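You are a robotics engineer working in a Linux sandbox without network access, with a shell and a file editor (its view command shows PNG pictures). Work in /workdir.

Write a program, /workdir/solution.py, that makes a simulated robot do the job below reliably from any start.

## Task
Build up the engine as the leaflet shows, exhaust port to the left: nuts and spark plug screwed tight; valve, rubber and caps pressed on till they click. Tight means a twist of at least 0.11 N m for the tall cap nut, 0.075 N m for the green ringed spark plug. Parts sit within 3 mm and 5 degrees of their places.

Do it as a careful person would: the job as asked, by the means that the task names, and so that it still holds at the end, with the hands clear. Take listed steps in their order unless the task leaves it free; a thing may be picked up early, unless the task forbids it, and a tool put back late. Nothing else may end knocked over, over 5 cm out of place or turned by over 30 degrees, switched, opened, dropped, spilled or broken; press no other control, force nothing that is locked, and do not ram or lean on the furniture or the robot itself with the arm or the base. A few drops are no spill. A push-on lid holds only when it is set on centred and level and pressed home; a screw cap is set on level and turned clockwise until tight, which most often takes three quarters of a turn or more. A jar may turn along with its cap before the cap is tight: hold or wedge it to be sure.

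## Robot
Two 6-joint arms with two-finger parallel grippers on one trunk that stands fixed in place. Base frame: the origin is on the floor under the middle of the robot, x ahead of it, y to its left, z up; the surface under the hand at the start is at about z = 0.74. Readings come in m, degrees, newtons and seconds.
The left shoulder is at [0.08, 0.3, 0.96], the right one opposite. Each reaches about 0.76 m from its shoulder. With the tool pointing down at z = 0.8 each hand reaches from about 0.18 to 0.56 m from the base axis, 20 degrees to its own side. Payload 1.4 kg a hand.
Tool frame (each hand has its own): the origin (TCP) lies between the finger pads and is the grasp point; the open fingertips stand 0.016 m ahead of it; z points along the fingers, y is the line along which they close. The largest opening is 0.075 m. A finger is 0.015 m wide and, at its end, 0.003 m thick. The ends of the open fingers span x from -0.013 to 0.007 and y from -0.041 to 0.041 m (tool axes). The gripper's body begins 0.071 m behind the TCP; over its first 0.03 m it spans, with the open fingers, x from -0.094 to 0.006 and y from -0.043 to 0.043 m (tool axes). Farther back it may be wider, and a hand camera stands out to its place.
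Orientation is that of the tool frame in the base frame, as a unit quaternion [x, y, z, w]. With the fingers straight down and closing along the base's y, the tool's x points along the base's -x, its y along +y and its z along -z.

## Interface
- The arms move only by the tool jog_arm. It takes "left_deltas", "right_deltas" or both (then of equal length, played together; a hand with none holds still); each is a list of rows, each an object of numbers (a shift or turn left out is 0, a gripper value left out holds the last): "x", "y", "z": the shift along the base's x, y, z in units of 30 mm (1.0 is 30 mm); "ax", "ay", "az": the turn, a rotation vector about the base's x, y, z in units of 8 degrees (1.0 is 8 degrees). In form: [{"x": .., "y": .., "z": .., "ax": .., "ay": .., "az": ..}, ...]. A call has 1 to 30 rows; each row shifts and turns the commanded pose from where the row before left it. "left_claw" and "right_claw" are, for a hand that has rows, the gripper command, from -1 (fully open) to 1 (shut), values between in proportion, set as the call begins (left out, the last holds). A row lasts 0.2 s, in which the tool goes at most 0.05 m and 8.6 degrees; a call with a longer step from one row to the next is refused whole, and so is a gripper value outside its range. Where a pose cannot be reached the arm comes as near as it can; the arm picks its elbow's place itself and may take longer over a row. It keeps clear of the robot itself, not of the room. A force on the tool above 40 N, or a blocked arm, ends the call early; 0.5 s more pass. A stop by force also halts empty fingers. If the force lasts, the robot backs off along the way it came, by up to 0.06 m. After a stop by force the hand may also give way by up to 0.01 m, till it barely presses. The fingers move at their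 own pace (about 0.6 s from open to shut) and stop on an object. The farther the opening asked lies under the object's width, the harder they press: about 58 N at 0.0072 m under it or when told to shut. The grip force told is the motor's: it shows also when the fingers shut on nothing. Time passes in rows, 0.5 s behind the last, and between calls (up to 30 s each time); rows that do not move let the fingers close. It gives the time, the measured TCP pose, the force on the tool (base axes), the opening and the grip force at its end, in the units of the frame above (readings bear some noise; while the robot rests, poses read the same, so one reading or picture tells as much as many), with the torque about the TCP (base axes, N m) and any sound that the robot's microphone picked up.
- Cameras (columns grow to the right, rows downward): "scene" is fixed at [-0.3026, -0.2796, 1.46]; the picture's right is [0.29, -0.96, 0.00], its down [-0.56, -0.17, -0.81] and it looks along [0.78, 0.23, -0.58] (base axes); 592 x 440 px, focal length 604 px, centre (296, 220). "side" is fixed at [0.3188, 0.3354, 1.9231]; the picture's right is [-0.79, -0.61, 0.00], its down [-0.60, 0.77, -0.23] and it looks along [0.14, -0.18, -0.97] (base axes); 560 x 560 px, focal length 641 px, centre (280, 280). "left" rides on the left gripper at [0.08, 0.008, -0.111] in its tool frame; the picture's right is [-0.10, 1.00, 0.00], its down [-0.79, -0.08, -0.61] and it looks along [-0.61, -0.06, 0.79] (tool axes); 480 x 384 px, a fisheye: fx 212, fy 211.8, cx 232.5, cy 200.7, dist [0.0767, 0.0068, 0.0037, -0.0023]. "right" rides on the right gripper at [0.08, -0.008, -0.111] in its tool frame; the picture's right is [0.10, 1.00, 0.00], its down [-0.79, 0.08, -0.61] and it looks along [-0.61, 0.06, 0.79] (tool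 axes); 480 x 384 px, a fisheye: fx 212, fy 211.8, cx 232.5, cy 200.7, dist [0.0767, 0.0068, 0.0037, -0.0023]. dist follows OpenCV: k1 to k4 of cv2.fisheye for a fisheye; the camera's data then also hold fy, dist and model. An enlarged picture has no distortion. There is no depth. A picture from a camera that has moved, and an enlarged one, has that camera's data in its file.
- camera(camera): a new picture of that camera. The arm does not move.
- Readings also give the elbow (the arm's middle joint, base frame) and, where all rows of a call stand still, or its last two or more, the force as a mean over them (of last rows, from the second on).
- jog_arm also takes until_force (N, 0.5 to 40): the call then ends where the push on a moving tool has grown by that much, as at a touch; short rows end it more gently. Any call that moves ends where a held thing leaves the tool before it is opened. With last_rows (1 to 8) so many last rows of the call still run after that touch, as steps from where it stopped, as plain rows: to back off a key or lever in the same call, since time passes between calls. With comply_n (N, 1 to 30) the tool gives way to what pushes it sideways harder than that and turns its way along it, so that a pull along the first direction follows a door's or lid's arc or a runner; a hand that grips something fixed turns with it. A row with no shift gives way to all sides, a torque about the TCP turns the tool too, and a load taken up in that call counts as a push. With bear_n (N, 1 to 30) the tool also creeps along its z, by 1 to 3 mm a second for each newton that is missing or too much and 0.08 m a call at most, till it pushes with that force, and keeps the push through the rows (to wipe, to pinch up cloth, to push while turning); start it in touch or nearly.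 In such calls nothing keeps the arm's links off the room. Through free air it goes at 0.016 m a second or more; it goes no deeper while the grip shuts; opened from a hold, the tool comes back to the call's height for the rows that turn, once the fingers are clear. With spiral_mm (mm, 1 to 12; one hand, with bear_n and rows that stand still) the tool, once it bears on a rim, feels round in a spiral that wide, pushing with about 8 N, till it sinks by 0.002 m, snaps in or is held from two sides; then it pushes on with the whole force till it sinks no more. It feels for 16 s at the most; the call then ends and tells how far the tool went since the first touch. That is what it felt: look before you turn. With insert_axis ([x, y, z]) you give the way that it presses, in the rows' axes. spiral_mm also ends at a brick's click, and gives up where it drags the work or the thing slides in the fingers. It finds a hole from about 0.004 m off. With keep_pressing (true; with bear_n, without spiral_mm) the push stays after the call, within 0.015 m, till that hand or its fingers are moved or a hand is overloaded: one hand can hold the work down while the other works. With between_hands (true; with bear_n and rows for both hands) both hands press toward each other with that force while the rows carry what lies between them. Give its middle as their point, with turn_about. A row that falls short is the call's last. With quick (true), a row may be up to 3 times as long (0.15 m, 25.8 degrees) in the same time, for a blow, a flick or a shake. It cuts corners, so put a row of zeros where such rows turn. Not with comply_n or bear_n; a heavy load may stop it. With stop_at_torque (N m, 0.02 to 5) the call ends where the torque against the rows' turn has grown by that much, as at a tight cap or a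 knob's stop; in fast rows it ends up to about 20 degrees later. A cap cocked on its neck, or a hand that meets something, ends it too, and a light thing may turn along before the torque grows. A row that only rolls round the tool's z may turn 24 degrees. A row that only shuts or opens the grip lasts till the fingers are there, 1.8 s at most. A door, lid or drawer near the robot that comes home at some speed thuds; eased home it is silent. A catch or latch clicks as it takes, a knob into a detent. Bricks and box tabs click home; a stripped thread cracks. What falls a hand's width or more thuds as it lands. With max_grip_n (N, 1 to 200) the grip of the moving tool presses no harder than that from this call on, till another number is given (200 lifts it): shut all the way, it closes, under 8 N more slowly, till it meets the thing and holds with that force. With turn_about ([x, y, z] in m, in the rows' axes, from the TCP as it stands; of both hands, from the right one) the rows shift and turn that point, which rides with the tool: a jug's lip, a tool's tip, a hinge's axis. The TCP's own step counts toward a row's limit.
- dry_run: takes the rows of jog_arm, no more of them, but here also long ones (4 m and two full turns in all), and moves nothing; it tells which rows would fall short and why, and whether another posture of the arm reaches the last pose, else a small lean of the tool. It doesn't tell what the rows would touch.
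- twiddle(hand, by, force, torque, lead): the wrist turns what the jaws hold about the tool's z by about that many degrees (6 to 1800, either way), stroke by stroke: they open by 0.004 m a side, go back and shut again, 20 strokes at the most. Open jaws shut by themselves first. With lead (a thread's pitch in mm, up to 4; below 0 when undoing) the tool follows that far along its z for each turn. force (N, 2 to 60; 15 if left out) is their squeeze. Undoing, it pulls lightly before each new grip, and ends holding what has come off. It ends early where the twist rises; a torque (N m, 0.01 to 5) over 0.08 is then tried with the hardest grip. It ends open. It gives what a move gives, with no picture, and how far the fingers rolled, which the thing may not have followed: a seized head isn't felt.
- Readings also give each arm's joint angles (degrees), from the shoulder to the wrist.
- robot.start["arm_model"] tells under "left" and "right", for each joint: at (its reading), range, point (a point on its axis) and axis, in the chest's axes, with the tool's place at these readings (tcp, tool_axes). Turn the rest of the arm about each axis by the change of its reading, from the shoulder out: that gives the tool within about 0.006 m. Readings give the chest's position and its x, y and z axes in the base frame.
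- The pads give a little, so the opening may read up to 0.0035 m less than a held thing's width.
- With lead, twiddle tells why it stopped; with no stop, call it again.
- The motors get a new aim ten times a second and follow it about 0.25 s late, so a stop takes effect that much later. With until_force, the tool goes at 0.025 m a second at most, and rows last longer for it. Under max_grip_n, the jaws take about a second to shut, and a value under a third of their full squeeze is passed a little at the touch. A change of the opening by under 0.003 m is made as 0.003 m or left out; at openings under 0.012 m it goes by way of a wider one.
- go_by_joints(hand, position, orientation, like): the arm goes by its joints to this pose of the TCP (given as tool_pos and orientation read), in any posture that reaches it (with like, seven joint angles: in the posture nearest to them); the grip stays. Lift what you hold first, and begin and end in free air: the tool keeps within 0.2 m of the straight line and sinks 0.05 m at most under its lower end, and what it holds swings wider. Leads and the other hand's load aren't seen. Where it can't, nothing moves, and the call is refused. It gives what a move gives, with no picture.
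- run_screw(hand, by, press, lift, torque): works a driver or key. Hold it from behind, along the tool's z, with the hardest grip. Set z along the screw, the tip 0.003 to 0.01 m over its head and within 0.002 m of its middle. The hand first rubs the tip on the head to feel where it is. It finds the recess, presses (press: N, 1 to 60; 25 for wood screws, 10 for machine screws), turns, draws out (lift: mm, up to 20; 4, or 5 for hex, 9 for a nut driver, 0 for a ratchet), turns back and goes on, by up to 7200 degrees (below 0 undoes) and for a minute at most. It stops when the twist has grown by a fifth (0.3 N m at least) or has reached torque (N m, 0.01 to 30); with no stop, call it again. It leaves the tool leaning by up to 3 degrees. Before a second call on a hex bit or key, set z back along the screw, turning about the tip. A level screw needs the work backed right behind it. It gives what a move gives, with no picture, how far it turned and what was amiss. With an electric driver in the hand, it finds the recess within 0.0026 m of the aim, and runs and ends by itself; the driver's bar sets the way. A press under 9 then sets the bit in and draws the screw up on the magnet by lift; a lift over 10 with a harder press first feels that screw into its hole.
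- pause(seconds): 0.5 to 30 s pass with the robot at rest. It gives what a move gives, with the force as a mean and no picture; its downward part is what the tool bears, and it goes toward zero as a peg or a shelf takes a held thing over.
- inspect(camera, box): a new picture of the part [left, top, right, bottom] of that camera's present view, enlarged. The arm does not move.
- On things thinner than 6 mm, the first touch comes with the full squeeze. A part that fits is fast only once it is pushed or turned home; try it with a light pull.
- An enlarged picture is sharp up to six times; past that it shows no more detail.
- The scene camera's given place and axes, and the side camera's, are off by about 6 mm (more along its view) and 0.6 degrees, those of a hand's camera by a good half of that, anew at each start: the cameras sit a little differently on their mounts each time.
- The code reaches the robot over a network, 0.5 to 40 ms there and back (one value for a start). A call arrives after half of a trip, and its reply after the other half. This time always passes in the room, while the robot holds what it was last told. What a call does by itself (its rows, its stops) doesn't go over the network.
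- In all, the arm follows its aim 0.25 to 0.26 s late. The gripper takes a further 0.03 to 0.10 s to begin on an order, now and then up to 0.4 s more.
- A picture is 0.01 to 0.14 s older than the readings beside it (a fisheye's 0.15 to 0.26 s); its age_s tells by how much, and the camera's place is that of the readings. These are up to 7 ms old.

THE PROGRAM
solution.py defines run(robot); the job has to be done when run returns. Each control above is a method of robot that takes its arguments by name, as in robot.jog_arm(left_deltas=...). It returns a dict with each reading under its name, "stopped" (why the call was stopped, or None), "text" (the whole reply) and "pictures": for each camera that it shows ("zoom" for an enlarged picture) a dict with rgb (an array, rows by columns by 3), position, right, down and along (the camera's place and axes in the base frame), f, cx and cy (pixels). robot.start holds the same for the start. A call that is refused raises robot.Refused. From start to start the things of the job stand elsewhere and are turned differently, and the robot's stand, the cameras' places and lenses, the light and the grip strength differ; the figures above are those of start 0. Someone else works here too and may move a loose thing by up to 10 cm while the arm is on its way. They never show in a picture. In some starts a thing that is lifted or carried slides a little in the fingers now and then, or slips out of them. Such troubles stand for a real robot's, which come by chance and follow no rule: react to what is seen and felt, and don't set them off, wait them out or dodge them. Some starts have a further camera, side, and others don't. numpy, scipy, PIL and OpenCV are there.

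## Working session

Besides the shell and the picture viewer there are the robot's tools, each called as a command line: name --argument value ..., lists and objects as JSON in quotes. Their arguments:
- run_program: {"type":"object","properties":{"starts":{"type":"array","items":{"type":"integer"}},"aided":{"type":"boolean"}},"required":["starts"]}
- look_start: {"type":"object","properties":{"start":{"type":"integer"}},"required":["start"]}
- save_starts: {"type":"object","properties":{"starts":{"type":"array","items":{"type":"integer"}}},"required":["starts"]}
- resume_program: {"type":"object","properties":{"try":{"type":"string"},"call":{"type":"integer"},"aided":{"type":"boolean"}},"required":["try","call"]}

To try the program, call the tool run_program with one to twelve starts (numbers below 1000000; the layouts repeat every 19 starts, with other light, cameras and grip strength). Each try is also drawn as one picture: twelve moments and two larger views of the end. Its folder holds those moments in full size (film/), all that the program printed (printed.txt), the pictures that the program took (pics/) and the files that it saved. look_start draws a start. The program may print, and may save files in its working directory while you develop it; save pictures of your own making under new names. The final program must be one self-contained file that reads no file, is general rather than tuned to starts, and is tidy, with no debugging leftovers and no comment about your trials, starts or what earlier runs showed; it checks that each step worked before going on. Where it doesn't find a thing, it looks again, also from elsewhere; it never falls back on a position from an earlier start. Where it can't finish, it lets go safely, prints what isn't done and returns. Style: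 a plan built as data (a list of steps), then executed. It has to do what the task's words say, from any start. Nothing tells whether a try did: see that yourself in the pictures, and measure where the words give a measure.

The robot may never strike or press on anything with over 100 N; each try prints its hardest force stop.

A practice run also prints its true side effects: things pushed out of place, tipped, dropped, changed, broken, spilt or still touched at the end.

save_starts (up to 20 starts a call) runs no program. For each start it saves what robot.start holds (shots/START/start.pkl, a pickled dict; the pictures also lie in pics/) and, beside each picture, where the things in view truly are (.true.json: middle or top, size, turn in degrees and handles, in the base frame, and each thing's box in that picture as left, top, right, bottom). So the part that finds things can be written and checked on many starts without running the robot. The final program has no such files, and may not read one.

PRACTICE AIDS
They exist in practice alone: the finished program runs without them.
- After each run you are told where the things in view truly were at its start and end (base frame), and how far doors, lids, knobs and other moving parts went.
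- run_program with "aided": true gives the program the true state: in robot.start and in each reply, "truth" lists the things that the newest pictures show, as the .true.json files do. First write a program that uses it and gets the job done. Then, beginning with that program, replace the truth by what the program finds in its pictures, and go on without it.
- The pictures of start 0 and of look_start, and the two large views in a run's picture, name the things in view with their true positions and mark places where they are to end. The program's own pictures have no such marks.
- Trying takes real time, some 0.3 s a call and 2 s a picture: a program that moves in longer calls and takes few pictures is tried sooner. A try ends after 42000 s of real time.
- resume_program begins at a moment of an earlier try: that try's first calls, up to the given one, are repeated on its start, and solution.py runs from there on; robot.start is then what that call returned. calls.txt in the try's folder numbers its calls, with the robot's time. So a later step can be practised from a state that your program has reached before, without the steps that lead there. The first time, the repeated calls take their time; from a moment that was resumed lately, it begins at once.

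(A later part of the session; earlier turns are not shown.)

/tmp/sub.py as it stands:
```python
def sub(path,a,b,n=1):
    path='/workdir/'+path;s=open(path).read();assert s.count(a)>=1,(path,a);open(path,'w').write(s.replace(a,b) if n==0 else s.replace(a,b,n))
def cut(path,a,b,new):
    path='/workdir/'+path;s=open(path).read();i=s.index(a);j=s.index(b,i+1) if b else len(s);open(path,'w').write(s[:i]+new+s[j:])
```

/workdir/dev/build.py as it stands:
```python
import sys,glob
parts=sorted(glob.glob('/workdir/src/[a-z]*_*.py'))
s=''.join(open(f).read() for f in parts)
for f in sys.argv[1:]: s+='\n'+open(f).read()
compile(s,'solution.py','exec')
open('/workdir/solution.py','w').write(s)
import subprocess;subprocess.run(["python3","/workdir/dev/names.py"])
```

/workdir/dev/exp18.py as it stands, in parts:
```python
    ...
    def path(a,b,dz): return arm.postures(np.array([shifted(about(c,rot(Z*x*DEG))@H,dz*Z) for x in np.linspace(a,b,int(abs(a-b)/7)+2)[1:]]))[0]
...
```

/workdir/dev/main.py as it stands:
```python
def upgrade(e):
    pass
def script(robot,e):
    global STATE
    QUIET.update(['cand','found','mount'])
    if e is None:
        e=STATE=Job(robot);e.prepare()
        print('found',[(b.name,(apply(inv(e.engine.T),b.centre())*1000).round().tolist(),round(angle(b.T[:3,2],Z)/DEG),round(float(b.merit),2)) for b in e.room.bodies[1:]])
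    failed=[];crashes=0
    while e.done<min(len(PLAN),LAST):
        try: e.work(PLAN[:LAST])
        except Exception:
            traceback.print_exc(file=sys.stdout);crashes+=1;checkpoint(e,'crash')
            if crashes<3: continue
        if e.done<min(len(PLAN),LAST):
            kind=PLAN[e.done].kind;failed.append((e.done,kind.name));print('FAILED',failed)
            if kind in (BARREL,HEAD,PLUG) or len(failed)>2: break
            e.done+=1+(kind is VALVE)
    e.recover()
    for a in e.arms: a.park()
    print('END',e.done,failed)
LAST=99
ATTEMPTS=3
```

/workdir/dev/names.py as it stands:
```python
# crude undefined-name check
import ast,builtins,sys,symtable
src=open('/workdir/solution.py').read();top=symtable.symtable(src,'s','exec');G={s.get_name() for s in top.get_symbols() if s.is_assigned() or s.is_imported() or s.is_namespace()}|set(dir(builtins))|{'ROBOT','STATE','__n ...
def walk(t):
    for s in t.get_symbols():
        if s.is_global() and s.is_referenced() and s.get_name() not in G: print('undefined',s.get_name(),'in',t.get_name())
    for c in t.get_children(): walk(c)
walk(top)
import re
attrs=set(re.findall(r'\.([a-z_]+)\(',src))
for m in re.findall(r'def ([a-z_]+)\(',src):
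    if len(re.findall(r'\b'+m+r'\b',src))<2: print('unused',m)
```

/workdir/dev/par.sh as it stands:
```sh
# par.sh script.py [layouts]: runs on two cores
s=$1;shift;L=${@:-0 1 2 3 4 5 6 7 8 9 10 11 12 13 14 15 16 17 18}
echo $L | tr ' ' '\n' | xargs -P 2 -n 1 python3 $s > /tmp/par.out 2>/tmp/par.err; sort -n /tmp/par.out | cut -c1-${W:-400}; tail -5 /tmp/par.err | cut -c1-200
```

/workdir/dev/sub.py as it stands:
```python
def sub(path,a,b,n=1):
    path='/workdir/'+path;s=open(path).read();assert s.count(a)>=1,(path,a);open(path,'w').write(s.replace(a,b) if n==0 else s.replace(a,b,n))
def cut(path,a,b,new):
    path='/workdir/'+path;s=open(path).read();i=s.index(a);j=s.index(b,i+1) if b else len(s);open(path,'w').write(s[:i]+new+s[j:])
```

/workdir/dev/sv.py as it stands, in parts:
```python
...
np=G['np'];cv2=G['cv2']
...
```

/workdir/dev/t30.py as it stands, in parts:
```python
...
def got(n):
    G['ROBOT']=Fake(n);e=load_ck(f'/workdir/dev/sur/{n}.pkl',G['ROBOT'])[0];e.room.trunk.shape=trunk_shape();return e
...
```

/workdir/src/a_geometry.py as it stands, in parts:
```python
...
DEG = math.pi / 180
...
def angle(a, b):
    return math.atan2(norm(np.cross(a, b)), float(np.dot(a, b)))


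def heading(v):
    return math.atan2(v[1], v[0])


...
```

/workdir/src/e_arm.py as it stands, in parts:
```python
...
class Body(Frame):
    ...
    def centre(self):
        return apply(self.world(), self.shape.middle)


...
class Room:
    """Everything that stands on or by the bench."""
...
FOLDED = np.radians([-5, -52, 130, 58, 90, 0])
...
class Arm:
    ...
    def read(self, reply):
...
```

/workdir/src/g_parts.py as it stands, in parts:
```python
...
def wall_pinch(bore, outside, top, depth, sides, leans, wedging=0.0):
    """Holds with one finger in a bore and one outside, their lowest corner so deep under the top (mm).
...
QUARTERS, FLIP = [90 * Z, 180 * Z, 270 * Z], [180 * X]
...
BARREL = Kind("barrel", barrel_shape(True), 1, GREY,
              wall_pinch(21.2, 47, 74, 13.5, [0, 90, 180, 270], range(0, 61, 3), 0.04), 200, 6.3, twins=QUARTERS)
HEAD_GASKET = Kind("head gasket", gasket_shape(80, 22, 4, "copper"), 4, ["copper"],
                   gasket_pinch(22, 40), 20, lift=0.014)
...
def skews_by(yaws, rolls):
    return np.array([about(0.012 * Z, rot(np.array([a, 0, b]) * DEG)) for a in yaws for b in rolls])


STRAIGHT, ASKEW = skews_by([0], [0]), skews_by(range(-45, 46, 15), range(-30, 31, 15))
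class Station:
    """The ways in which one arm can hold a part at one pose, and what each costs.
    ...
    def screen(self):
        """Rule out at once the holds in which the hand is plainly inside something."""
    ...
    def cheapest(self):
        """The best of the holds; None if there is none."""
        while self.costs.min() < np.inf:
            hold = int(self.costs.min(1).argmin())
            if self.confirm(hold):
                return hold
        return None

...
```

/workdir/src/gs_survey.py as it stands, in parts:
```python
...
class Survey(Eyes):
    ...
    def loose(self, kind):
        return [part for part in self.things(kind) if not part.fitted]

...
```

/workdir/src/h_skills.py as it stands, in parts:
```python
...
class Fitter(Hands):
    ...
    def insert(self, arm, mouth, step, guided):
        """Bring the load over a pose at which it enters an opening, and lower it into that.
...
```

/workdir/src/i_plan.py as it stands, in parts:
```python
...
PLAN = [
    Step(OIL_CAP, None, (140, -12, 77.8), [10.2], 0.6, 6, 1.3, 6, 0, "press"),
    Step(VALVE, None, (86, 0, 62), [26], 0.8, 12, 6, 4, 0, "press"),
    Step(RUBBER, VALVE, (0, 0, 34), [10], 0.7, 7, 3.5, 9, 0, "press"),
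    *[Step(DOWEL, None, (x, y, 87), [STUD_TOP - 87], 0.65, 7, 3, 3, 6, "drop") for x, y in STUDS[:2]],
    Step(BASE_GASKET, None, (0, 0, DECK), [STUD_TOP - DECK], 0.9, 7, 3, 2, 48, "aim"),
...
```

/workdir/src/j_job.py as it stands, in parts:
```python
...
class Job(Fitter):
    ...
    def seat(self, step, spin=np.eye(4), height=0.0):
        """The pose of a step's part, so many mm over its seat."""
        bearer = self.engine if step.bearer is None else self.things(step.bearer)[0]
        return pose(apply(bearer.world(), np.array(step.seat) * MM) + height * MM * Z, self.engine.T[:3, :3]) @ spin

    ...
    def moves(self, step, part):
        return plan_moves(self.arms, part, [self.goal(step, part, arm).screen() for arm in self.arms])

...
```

```bash
cd /workdir/dev; cat sv.py | head -12; ls ../runs/069_start37; grep -h "plan barrel" ../runs/069_start*/log* ../runs/069_start*/trace* 2>/dev/null | cut -c1-230 | head -30; cat seg.sh
```

```text
from off import *
boot('lay9.py');G.pop('upgrade')
import __main__,json
src=open('/workdir/dev/lib.py').read();exec(src[src.index('def unpack'):],G);exec(src[src.index('def draw'):src.index('class Frozen')],G)
np=G['np'];cv2=G['cv2']
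def load(n):
    d=max(glob.glob(f'/workdir/runs/*_start{n}/views.pkl')).split('/')[-2];f=max(glob.glob(f'/workdir/runs/{d}/ck_*'),key=lambda f:float(f.split('ck_')[1].split('_')[0]))
    e=ck(d+'/'+os.path.basename(f),n);views=[G['unpack'](x) for x in pickle.load(open(f'/workdir/runs/{d}/views.pkl','rb'))];first={}
    e.engine.shape=G['engine_shape']();e.room.bodies=[e.engine];e.room.trunk.shape=G['trunk_shape']()
    for v in views:
        v.wide=v.d['wide'];v.arm=e.arms[v.d['side']=='right'];f=first.setdefault(v.d['stop'],v);v.frame.parent=f.frame.parent;v.covers=f.covers
        v.limbs=np.vstack([v.arm.limb_balls(v.d['q'])[:11],v.arm.other.outline(v.d['oq'])])
calls.txt
ck_107.2_120.pkl
ck_1086.5_1031.pkl
ck_1159.2_1093.pkl
ck_1159.2_1095.pkl
ck_1221.9_1151.pkl
ck_1221.9_1153.pkl
ck_1284.9_1212.pkl
ck_1293.9_1219.pkl
ck_1366.7_1272.pkl
ck_1623.1_1375.pkl
ck_1700.4_1435.pkl
ck_1957.4_1539.pkl
ck_198.3_174.pkl
ck_198.3_176.pkl
ck_2028.1_1598.pkl
ck_2286.1_1702.pkl
ck_2354.9_1761.pkl
ck_2626.7_1874.pkl
ck_2741.6_1974.pkl
ck_275.1_249.pkl
ck_275.1_251.pkl
ck_2932.9_2054.pkl
ck_2993.8_2104.pkl
ck_3016.5_2120.pkl
ck_348.1_323.pkl
ck_348.1_325.pkl
ck_417.1_391.pkl
ck_417.1_393.pkl
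ck_48.3_45.pkl
ck_482.1_456.pkl
ck_482.1_458.pkl
ck_540.6_513.pkl
ck_594.6_554.pkl
ck_783.6_697.pkl
ck_783.6_699.pkl
ck_837.7_755.pkl
ck_837.7_757.pkl
ck_905.9_838.pkl
ck_905.9_840.pkl
ck_962.3_891.pkl
ck_971.7_898.pkl
film
film.png
log.txt
moves.pkl
pics
printed.txt
replies.pkl
replies.txt
shapes.pkl
snaps.pkl
solution.py
v0126_0.jpg
v0126_1.jpg
v0131_0.jpg
v0133_0.jpg
v0135_0.jpg
v0140_0.jpg
v0143_0.jpg
v0148_0.jpg
v0150_0.jpg
v0150_1.jpg
v0154_0.jpg
v0154_1.jpg
v0158_0.jpg
v0158_1.jpg
v0163_0.jpg
v0163_1.jpg
v0176_0.jpg
v0184_0.jpg
v0184_1.jpg
v0189_0.jpg
v0191_0.jpg
v0193_0.jpg
v0198_0.jpg
v0201_0.jpg
v0206_0.jpg
v0208_0.jpg
v0208_1.jpg
v0212_0.jpg
v0212_1.jpg
v0216_0.jpg
v0216_1.jpg
v0220_0.jpg
v0220_1.jpg
v0224_0.jpg
v0224_1.jpg
v0228_0.jpg
v0228_1.jpg
v0232_0.jpg
v0232_1.jpg
v0236_0.jpg
v0236_1.jpg
v0251_0.jpg
v0260_0.jpg
v0260_1.jpg
v0265_0.jpg
v0267_0.jpg
v0269_0.jpg
v0274_0.jpg
v0277_0.jpg
v0282_0.jpg
v0284_0.jpg
v0284_1.jpg
v0288_0.jpg
v0288_1.jpg
v0292_0.jpg
v0292_1.jpg
v0296_0.jpg
v0296_1.jpg
v0300_0.jpg
v0300_1.jpg
v0304_0.jpg
v0304_1.jpg
v0308_0.jpg
v0308_1.jpg
v0313_0.jpg
v0313_1.jpg
v0325_0.jpg
v0333_0.jpg
v0333_1.jpg
v0339_0.jpg
v0341_0.jpg
v0343_0.jpg
v0351_0.jpg
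v0354_0.jpg
v0356_0.jpg
v0361_0.jpg
v0363_0.jpg
v0363_1.jpg
v0367_0.jpg
v0367_1.jpg
v0371_0.jpg
v0371_1.jpg
v0375_0.jpg
v0375_1.jpg
v0379_0.jpg
v0379_1.jpg
v0383_0.jpg
v0383_1.jpg
v0387_0.jpg
v0387_1.jpg
v0393_0.jpg
v0401_0.jpg
v0401_1.jpg
v0406_0.jpg
v0408_0.jpg
v0410_0.jpg
v0418_0.jpg
v0421_0.jpg
v0426_0.jpg
v0428_0.jpg
v0428_1.jpg
v0432_0.jpg
v0432_1.jpg
v0436_0.jpg
v0436_1.jpg
v0440_0.jpg
v0440_1.jpg
v0444_0.jpg
v0444_1.jpg
v0448_0.jpg
v0448_1.jpg
v0452_0.jpg
v0452_1.jpg
v0458_0.jpg
v0466_0.jpg
v0466_1.jpg
v0471_0.jpg
v0473_0.jpg
v0475_0.jpg
v0480_0.jpg
v0483_0.jpg
v0488_0.jpg
v0490_0.jpg
v0490_1.jpg
v0494_0.jpg
v0494_1.jpg
v0498_0.jpg
v0498_1.jpg
v0502_0.jpg
v0502_1.jpg
v0506_0.jpg
v0506_1.jpg
v0510_0.jpg
v0510_1.jpg
v0515_0.jpg
v0533_0.jpg
v0554_0.jpg
v0575_0.jpg
v0575_1.jpg
v0581_0.jpg
v0583_0.jpg
v0585_0.jpg
v0590_0.jpg
v0591_0.jpg
v0594_0.jpg
v0595_0.jpg
v0597_0.jpg
v0598_0.jpg
v0600_0.jpg
v0601_0.jpg
v0615_0.jpg
v0615_1.jpg
v0620_0.jpg
v0622_0.jpg
v0624_0.jpg
v0629_0.jpg
v0632_0.jpg
v0637_0.jpg
v0639_0.jpg
v0639_1.jpg
v0643_0.jpg
v0643_1.jpg
v0647_0.jpg
v0647_1.jpg
v0651_0.jpg
v0651_1.jpg
v0655_0.jpg
v0655_1.jpg
v0659_0.jpg
v0659_1.jpg
v0663_0.jpg
v0663_1.jpg
v0667_0.jpg
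v0667_1.jpg
v0672_0.jpg
v0672_1.jpg
v0676_0.jpg
v0676_1.jpg
v0681_0.jpg
v0681_1.jpg
v0685_0.jpg
v0685_1.jpg
v0690_0.jpg
v0690_1.jpg
v0694_0.jpg
v0694_1.jpg
v0699_0.jpg
v0707_0.jpg
v0707_1.jpg
v0712_0.jpg
v0714_0.jpg
v0716_0.jpg
v0721_0.jpg
v0724_0.jpg
v0729_0.jpg
v0731_0.jpg
v0731_1.jpg
v0735_0.jpg
v0735_1.jpg
v0739_0.jpg
v0739_1.jpg
v0743_0.jpg
v0743_1.jpg
v0747_0.jpg
v0747_1.jpg
v0751_0.jpg
v0751_1.jpg
v0757_0.jpg
v0765_0.jpg
v0765_1.jpg
v0770_0.jpg
v0772_0.jpg
v0774_0.jpg
v0779_0.jpg
v0780_0.jpg
v0783_0.jpg
v0784_0.jpg
v0789_0.jpg
v0791_0.jpg
v0791_1.jpg
v0795_0.jpg
v0795_1.jpg
v0799_0.jpg
v0799_1.jpg
v0803_0.jpg
v0803_1.jpg
v0807_0.jpg
v0807_1.jpg
v0811_0.jpg
v0811_1.jpg
v0815_0.jpg
v0815_1.jpg
v0819_0.jpg
v0819_1.jpg
v0823_0.jpg
v0823_1.jpg
v0827_0.jpg
v0827_1.jpg
v0831_0.jpg
v0831_1.jpg
v0835_0.jpg
v0835_1.jpg
v0840_0.jpg
v0848_0.jpg
v0848_1.jpg
v0853_0.jpg
v0855_0.jpg
v0857_0.jpg
v0865_0.jpg
v0868_0.jpg
v0873_0.jpg
v0875_0.jpg
v0875_1.jpg
v0879_0.jpg
v0879_1.jpg
v0883_0.jpg
v0883_1.jpg
v0888_0.jpg
v0888_1.jpg
v0893_0.jpg
v0898_0.jpg
v0904_0.jpg
v0904_1.jpg
v0910_0.jpg
v0912_0.jpg
v0914_0.jpg
v0921_0.jpg
v0924_0.jpg
v0929_0.jpg
v0931_0.jpg
v0931_1.jpg
v0935_0.jpg
v0935_1.jpg
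v0939_0.jpg
v0939_1.jpg
v0943_0.jpg
v0943_1.jpg
v0948_0.jpg
v0948_1.jpg
v0953_0.jpg
v0953_1.jpg
v0958_0.jpg
v0960_0.jpg
v0960_1.jpg
v0964_0.jpg
v0964_1.jpg
v0968_0.jpg
v0968_1.jpg
v0972_0.jpg
v0972_1.jpg
v0976_0.jpg
v0976_1.jpg
v0981_0.jpg
v0981_1.jpg
v0986_0.jpg
v0988_0.jpg
v0988_1.jpg
v0992_0.jpg
v0992_1.jpg
v0996_0.jpg
v0996_1.jpg
v1001_0.jpg
v1001_1.jpg
v1006_0.jpg
v1006_1.jpg
v1011_0.jpg
v1013_0.jpg
v1013_1.jpg
v1017_0.jpg
v1017_1.jpg
v1021_0.jpg
v1021_1.jpg
v1025_0.jpg
v1025_1.jpg
v1030_0.jpg
v1030_1.jpg
v1037_0.jpg
v1050_0.jpg
v1050_1.jpg
v1055_0.jpg
v1057_0.jpg
v1059_0.jpg
v1068_0.jpg
v1071_0.jpg
v1076_0.jpg
v1078_0.jpg
v1078_1.jpg
v1082_0.jpg
v1082_1.jpg
v1086_0.jpg
v1086_1.jpg
v1090_0.jpg
v1090_1.jpg
v1095_0.jpg
v1103_0.jpg
v1103_1.jpg
v1108_0.jpg
v1110_0.jpg
v1112_0.jpg
v1117_0.jpg
v1120_0.jpg
v1125_0.jpg
v1127_0.jpg
v1127_1.jpg
v1131_0.jpg
v1131_1.jpg
v1135_0.jpg
v1135_1.jpg
v1139_0.jpg
v1139_1.jpg
v1143_0.jpg
v1143_1.jpg
v1148_0.jpg
v1148_1.jpg
v1153_0.jpg
v1161_0.jpg
v1161_1.jpg
v1166_0.jpg
v1168_0.jpg
v1170_0.jpg
v1178_0.jpg
v1181_0.jpg
v1186_0.jpg
v1188_0.jpg
v1188_1.jpg
v1192_0.jpg
v1192_1.jpg
v1196_0.jpg
v1196_1.jpg
v1200_0.jpg
v1200_1.jpg
v1204_0.jpg
v1204_1.jpg
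v1209_0.jpg
v1209_1.jpg
v1214_0.jpg
v1219_0.jpg
v1226_0.jpg
v1226_1.jpg
v1231_0.jpg
v1233_0.jpg
v1235_0.jpg
v1244_0.jpg
v1247_0.jpg
v1252_0.jpg
v1254_0.jpg
v1254_1.jpg
v1258_0.jpg
v1258_1.jpg
v1262_0.jpg
v1262_1.jpg
v1266_0.jpg
v1266_1.jpg
v1274_0.jpg
v1279_0.jpg
v1301_0.jpg
v1319_0.jpg
v1338_0.jpg
v1356_0.jpg
v1374_0.jpg
v1384_0.jpg
v1384_1.jpg
v1390_0.jpg
v1392_0.jpg
v1394_0.jpg
v1402_0.jpg
v1405_0.jpg
v1410_0.jpg
v1412_0.jpg
v1412_1.jpg
v1416_0.jpg
v1416_1.jpg
v1420_0.jpg
v1420_1.jpg
v1424_0.jpg
v1424_1.jpg
v1428_0.jpg
v1428_1.jpg
v1437_0.jpg
v1444_0.jpg
v1466_0.jpg
v1484_0.jpg
v1502_0.jpg
v1520_0.jpg
v1538_0.jpg
v1548_0.jpg
v1548_1.jpg
v1553_0.jpg
v1555_0.jpg
v1557_0.jpg
v1565_0.jpg
v1568_0.jpg
v1573_0.jpg
v1575_0.jpg
v1575_1.jpg
v1579_0.jpg
v1579_1.jpg
v1583_0.jpg
v1583_1.jpg
v1587_0.jpg
v1587_1.jpg
v1591_0.jpg
v1591_1.jpg
v1600_0.jpg
v1605_0.jpg
v1627_0.jpg
v1645_0.jpg
v1664_0.jpg
v1683_0.jpg
v1701_0.jpg
v1710_0.jpg
v1710_1.jpg
v1715_0.jpg
v1717_0.jpg
v1719_0.jpg
v1724_0.jpg
v1727_0.jpg
v1732_0.jpg
v1734_0.jpg
v1734_1.jpg
v1738_0.jpg
v1738_1.jpg
v1742_0.jpg
v1742_1.jpg
v1746_0.jpg
v1746_1.jpg
v1750_0.jpg
v1750_1.jpg
v1754_0.jpg
v1754_1.jpg
v1763_0.jpg
v1768_0.jpg
v1791_0.jpg
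v1809_0.jpg
v1828_0.jpg
v1847_0.jpg
v1867_0.jpg
v1873_0.jpg
v1884_0.jpg
v1884_1.jpg
v1889_0.jpg
v1891_0.jpg
v1893_0.jpg
v1898_0.jpg
v1901_0.jpg
v1914_0.jpg
v1914_1.jpg
v1919_0.jpg
v1921_0.jpg
v1923_0.jpg
v1929_0.jpg
v1932_0.jpg
v1937_0.jpg
v1939_0.jpg
v1939_1.jpg
v1943_0.jpg
v1943_1.jpg
v1947_0.jpg
v1947_1.jpg
v1951_0.jpg
v1951_1.jpg
v1955_0.jpg
v1955_1.jpg
v1959_0.jpg
v1959_1.jpg
v1963_0.jpg
v1963_1.jpg
v1968_0.jpg
v1968_1.jpg
v1976_0.jpg
v1983_0.jpg
v2006_0.jpg
v2025_0.jpg
v2043_0.jpg
v2053_0.jpg
v2063_0.jpg
v2063_1.jpg
v2068_0.jpg
v2070_0.jpg
v2072_0.jpg
v2078_0.jpg
v2081_0.jpg
v2083_0.jpg
v2086_0.jpg
v2089_0.jpg
v2092_0.jpg
v2095_0.jpg
v2106_0.jpg
v2120_0.jpg
569 plan barrel 0.21 [('right', 'hold 23 lean 24', 'skew 0', 42, [-0.0, 0.0, 0.08], 1.0)]
548 plan barrel 0.53 [('right', 'hold 25 lean 36', 'skew 0', 42, [-0.0, 0.0, 0.08], 1.0)]
535 plan barrel 7.32 [('left', 'hold 86 lean 42', 'skew 0', 42, [-0.17, -0.03, 0.0], 1.0), ('right', 'hold 88 lean 54', 'skew 0', 43, [0.36, 0.27, 0.0], 1.0), ('right', 'hold 99 lean 30', 'skew 0', 42, [-0.0, 0.0, 0.08], 1.0)]
580 plan barrel 3.61 [('right', 'hold 88 lean 54', 'skew 0', 43, [0.36, 0.27, 0.0], 1.0), ('right', 'hold 99 lean 30', 'skew 0', 42, [-0.0, 0.0, 0.08], 1.0)]
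617 plan barrel 4.75 [('right', 'hold 88 lean 54', 'skew 0', 43, [0.36, 0.27, 0.0], 1.0), ('right', 'hold 99 lean 30', 'skew 0', 42, [-0.0, 0.0, 0.08], 1.0)]
664 plan barrel 1.07 [('right', 'hold 54 lean 30', 'skew 0', 42, [0.0, 0.0, 0.08], 1.0)]
640 plan barrel 6.34 [('left', 'hold 44 lean 60', 'skew 0', 45, [-0.16, -0.02, 0.0], 1.0), ('left', 'hold 72 lean 48', 'skew 0', 43, [0.0, 0.0, 0.08], 1.0)]
799 plan barrel 0.81 [('left', 'hold 74 lean 60', 'skew 0', 45, [-0.0, 0.0, 0.08], 1.0)]
838 plan barrel 0.71 [('left', 'hold 29 lean 60', 'skew 0', 45, [0.0, -0.0, 0.08], 1.0)]
537 plan barrel 0.83 [('right', 'hold 98 lean 24', 'skew 0', 42, [0.0, 0.0, 0.08], 1.0)]
544 plan barrel 3.51 [('left', 'hold 83 lean 24', 'skew 0', 42, [-0.24, -0.0, -0.0], 1.0), ('right', 'hold 72 lean 48', 'skew 0', 43, [0.0, 0.0, 0.08], 1.0)]
581 plan barrel 0.66 [('right', 'hold 72 lean 48', 'skew 0', 43, [0.0, -0.0, 0.08], 1.0)]
622 plan barrel 0.38 [('right', 'hold 25 lean 36', 'skew 0', 42, [-0.0, 0.0, 0.08], 1.0)]
500 plan barrel 4.05 [('right', 'hold 89 lean 60', 'skew 0', 45, [0.34, 0.27, 0.0], 1.0), ('right', 'hold 99 lean 30', 'skew 0', 42, [0.0, 0.0, 0.08], 1.0)]
551 plan barrel 0.74 [('right', 'hold 54 lean 30', 'skew 0', 42, [0.0, -0.0, 0.08], 1.0)]
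466 plan barrel 0.69 [('left', 'hold 73 lean 54', 'skew 0', 43, [0.0, -0.0, 0.08], 1.0)]
557 plan barrel 1.05 [('left', 'hold 74 lean 60', 'skew 0', 45, [0.0, -0.0, 0.08], 1.0)]
505 plan barrel 6.61 [('left', 'hold 86 lean 42', 'skew 0', 42, [-0.19, 0.0, 0.0], 1.0), ('right', 'hold 87 lean 48', 'skew 0', 43, [0.37, 0.28, 0.0], 1.0), ('right', 'hold 98 lean 24', 'skew 0', 42, [0.0, 0.0, 0.08], 1.0)]
543 plan barrel 3.48 [('right', 'hold 87 lean 48', 'skew 0', 43, [0.37, 0.28, -0.0], 1.0), ('right', 'hold 98 lean 24', 'skew 0', 42, [0.0, 0.0, 0.08], 1.0)]
588 plan barrel 0.30 [('right', 'hold 98 lean 24', 'skew 0', 42, [0.0, -0.0, 0.08], 1.0)]
914 plan barrel 6.06 [('left', 'hold 59 lean 60', 'skew 0', 45, [-0.26, -0.02, 0.0], 1.0), ('left', 'hold 28 lean 54', 'skew 0', 43, [-0.0, 0.0, 0.08], 1.0)]
948 plan barrel 4.26 [('left', 'hold 103 lean 54', 'skew 0', 43, [-0.22, 0.02, 0.0], 1.0), ('left', 'hold 28 lean 54', 'skew 0', 43, [0.0, 0.0, 0.08], 1.0)]
980 plan barrel 1.03 [('left', 'hold 73 lean 54', 'skew 0', 43, [0.0, 0.0, 0.08], 1.0)]
575 plan barrel 4.61 [('left', 'hold 29 lean 60', 'skew 15', 45, [-0.0, 0.0, 0.08], 1.0)]
615 plan barrel 0.43 [('left', 'hold 70 lean 36', 'skew 0', 42, [-0.0, -0.0, 0.08], 1.0)]
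seg () 
{ 
    awk -v a=$2 -v b=$3 '{n=$1+0; if($1=="CK")n=$3; if(n>0)c=n} c>=a&&c<=b' ${RUN:-069}_start$1/log.txt | grep -v "step\|settle" | cut -c1-170
}
```

```bash
cd /workdir/runs; . ../dev/seg.sh; seg 37 556 618 | cut -c1-150; cd ../dev; cat > t83.py <<'EOF'
exec(open('t30.py').read())
np.set_printoptions(precision=2,suppress=True,linewidth=200)
def setup(n,upto):
    e=got(n);e.__class__=Job;e.tips=None;e.tried=[];e.room.trunk=Room().trunk
    for a in e.arms: a.q=FOLDED;a.load=None
    for b in e.room.bodies:
        if isinstance(b,Part): b.shunned=0.
    for s in PLAN[:upto]:
        if e.loose(s.kind): p=e.loose(s.kind)[0];p.T=e.seat(s);p.fitted=True
    return e
if __name__=='__main__' and sys.argv[0]=='t83.py':
  for n in map(int,sys.argv[1:]):
    e=setup(n,6);p=e.loose(BARREL)[0];print(n,p.centre(),heading(p.T[:3,0])/DEG)
    for a in e.arms:
        for sk in (STRAIGHT,skews_by([-6,6],[0]),skews_by([-12,12],[0]),skews_by([0],[-6,6]),skews_by([0],[-12,12])):
            s=Station(a,p,p.T,skews=sk);n0=np.isfinite(s.costs).sum();s.screen();n1=np.isfinite(s.costs).sum();h=s.cheapest()
            print(a.side,n0,n1,h,None if h is None else (s.costs.min(),angle(BARREL.holds[h][:3,2],-Z)/DEG))
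EOF
python3 t83.py 18
```

```text
563 port [  0.   -25.6  -32.07 -22.66]
563 port [  0.   -25.6  -95.3  -77.73]
567 port [   0.    -43.29 -108.04 -140.14]
571 port [   0.    -41.04 -134.28 -179.59]
575 port [   0.    -56.45 -132.26 -239.59]
575 look at barrel [(array([-0.2 , -0.46,  0.01, -0.1 ,  0.14, -0.11]), 1.24)]
575 plan barrel 4.61 [('left', 'hold 29 lean 60', 'skew 15', 45, [-0.0, 0.0, 0.08], 1.0)]
580 level [-0.03  0.95 -1.34  0.21 -0.08  0.19]
581 examine barrel 0.98 [ 0.08  0.24  0.68  0.18 -0.21  0.03]
583 examine barrel 0.97 [ 0.47  0.79 -0.86  0.2   0.03  0.26]
585 examine barrel 0.93 [-0.09  0.5   0.85 -0.17  0.02 -0.37]
588 grip 30.80 of 30.61 50.90 [-0.34 -0.68  0.35  0.5  -0.36  0.11]
590 load barrel 0.37 322 [-5.36 -3.55  9.13  2.18 -4.55 -0.58] opening 30.00
591 load barrel 0.39 311 [-3.09 -4.41  6.58  0.67 -1.46 -0.2 ] opening 30.00
594 load barrel 0.52 350 [ -7.41  -1.38   9.53  -1.54 -12.52  -1.58] opening 28.10
595 load barrel 0.55 350 [ -6.82  -0.68  11.55   0.17 -11.84  -1.92] opening 28.10
597 load barrel 0.53 350 [-0.89 -1.38 -2.6  -1.6   5.12 -1.23] opening 28.10
598 load barrel 0.56 350 [-1.21 -4.24 -2.31 -0.18  5.16 -0.26] opening 28.10
600 load barrel 0.51 350 [-2.43 -1.69  1.25 -1.53 -0.26 -1.09] opening 28.10
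601 load barrel 0.53 350 [-0.93 -2.63 -0.48 -1.04 -0.09 -0.64] opening 28.10
602 level [0. 0. 0. 0. 0. 0.]
604 put down False [13.63 -3.15 16.09 -0.1  -3.38  0.04]
614 port [ -8.4  -35.19 -20.93   0.  ]
614 port [ 16.93 -94.62 -20.93   0.  ]
615 look at barrel [(array([  1.45,  -2.82,  -0.79,   0.17,  -2.07, -10.12]), 1.22)]
615 plan barrel 0.43 [('left', 'hold 70 lean 36', 'skew 0', 42, [-0.0, -0.0, 0.08], 1.0)]
18 [ 0.65 -0.03  0.78] -177.7337076027004
left 4 0 None None
left 9 1 41 (np.float64(17.315339682066455), 59.99999999999999)
left 15 5 40 (np.float64(14.040799962447108), 57.0)
left 8 0 None None
left 8 0 None None
right 14 0 None None
right 31 4 17 (np.float64(9.478765438125475), 51.0)
right 36 10 12 (np.float64(2.8112071089121455), 36.0)
right 27 0 None None
right 28 0 None None
```

```bash
cd /workdir; cat > /tmp/e4.py <<'EOF'
import sys;sys.path.insert(0,'/workdir/dev')
from sub import *
sub('src/g_parts.py','''              wall_pinch(21.2, 47, 74, 13.5, [0, 90, 180, 270], range(0, 61, 3), 0.04), 200, 6.3, twins=QUARTERS)
''','''              wall_pinch(21.2, 47, 74, 13.5, range(0, 360, 90), range(0, 61, 3), 0.04)
              + wall_pinch(21.2, 61.5, 74, 13.5, range(45, 360, 90), range(0, 61, 3), 0.04), 200, 6.3, twins=QUARTERS)
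''')
EOF
python3 /tmp/e4.py; cd dev; cat > t84.py <<'EOF'
exec(open('t83.py').read())
for n in map(int,sys.argv[1:]):
    e=setup(n,6);p=e.loose(BARREL)[0];m,c=e.moves(PLAN[6],p)
    print(n,round(c,1),[(x.arm.side[0],'corner' if x.width>.036 else 'face',round(angle(BARREL.holds[x.hold][:3,2],-Z)/DEG)) for x in m])
EOF
time bash par.sh t84.py
```

```text
0 4.4 [('l', 'face', 42)]
1 0.1 [('r', 'corner', 21)]
2 0.5 [('r', 'corner', 30)]
3 14.6 [('l', 'face', 39), ('l', 'face', 36), ('r', 'face', 42)]
4 24.3 [('l', 'face', 48), ('r', 'face', 45), ('r', 'face', 33)]
5 4.6 [('r', 'corner', 39)]
6 3.6 [('r', 'corner', 33), ('r', 'face', 27)]
8 3.3 [('l', 'face', 21), ('r', 'face', 33)]
9 3.4 [('l', 'corner', 27), ('r', 'face', 33)]
10 0.4 [('l', 'face', 33)]
11 11.8 [('l', 'corner', 36), ('l', 'face', 36), ('l', 'face', 39)]
12 0.3 [('l', 'face', 21)]
13 3.1 [('l', 'face', 21), ('l', 'face', 33)]
14 10.4 [('l', 'face', 48)]
15 5.7 [('l', 'corner', 33), ('l', 'face', 36)]
16 0.4 [('l', 'face', 33)]
17 4.3 [('l', 'corner', 39)]
18 13.9 [('r', 'corner', 48), ('l', 'face', 33)]
  File "<string>", line 9, in setup
  File "/workdir/src/j_job.py", line 15, in seat
    bearer = self.engine if step.bearer is None else self.things(step.bearer)[0]
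                                                     ~~~~~~~~~~~~~~~~~~~~~~~~^^^
IndexError: list index out of range
real	0m15.893s
user	0m30.677s
sys	0m0.692s
```

```bash
cd /workdir/dev; sed -i 's/^    failed=\[\];crashes=0/    failed=[];crashes=0;e.done=max(e.done,FIRST)/; s/^LAST=99/FIRST=6;LAST=7/' main.py; python3 build.py harness.py main.py 2>&1 | tail -3; rm -rf ../runs/06[0-8]_*/pics; df -h /workdir | tail -1
```

```text
undefined SNAP in restore
unused __getattr__
unused pack
/dev/vda        252G   11G   71G  14% /
```

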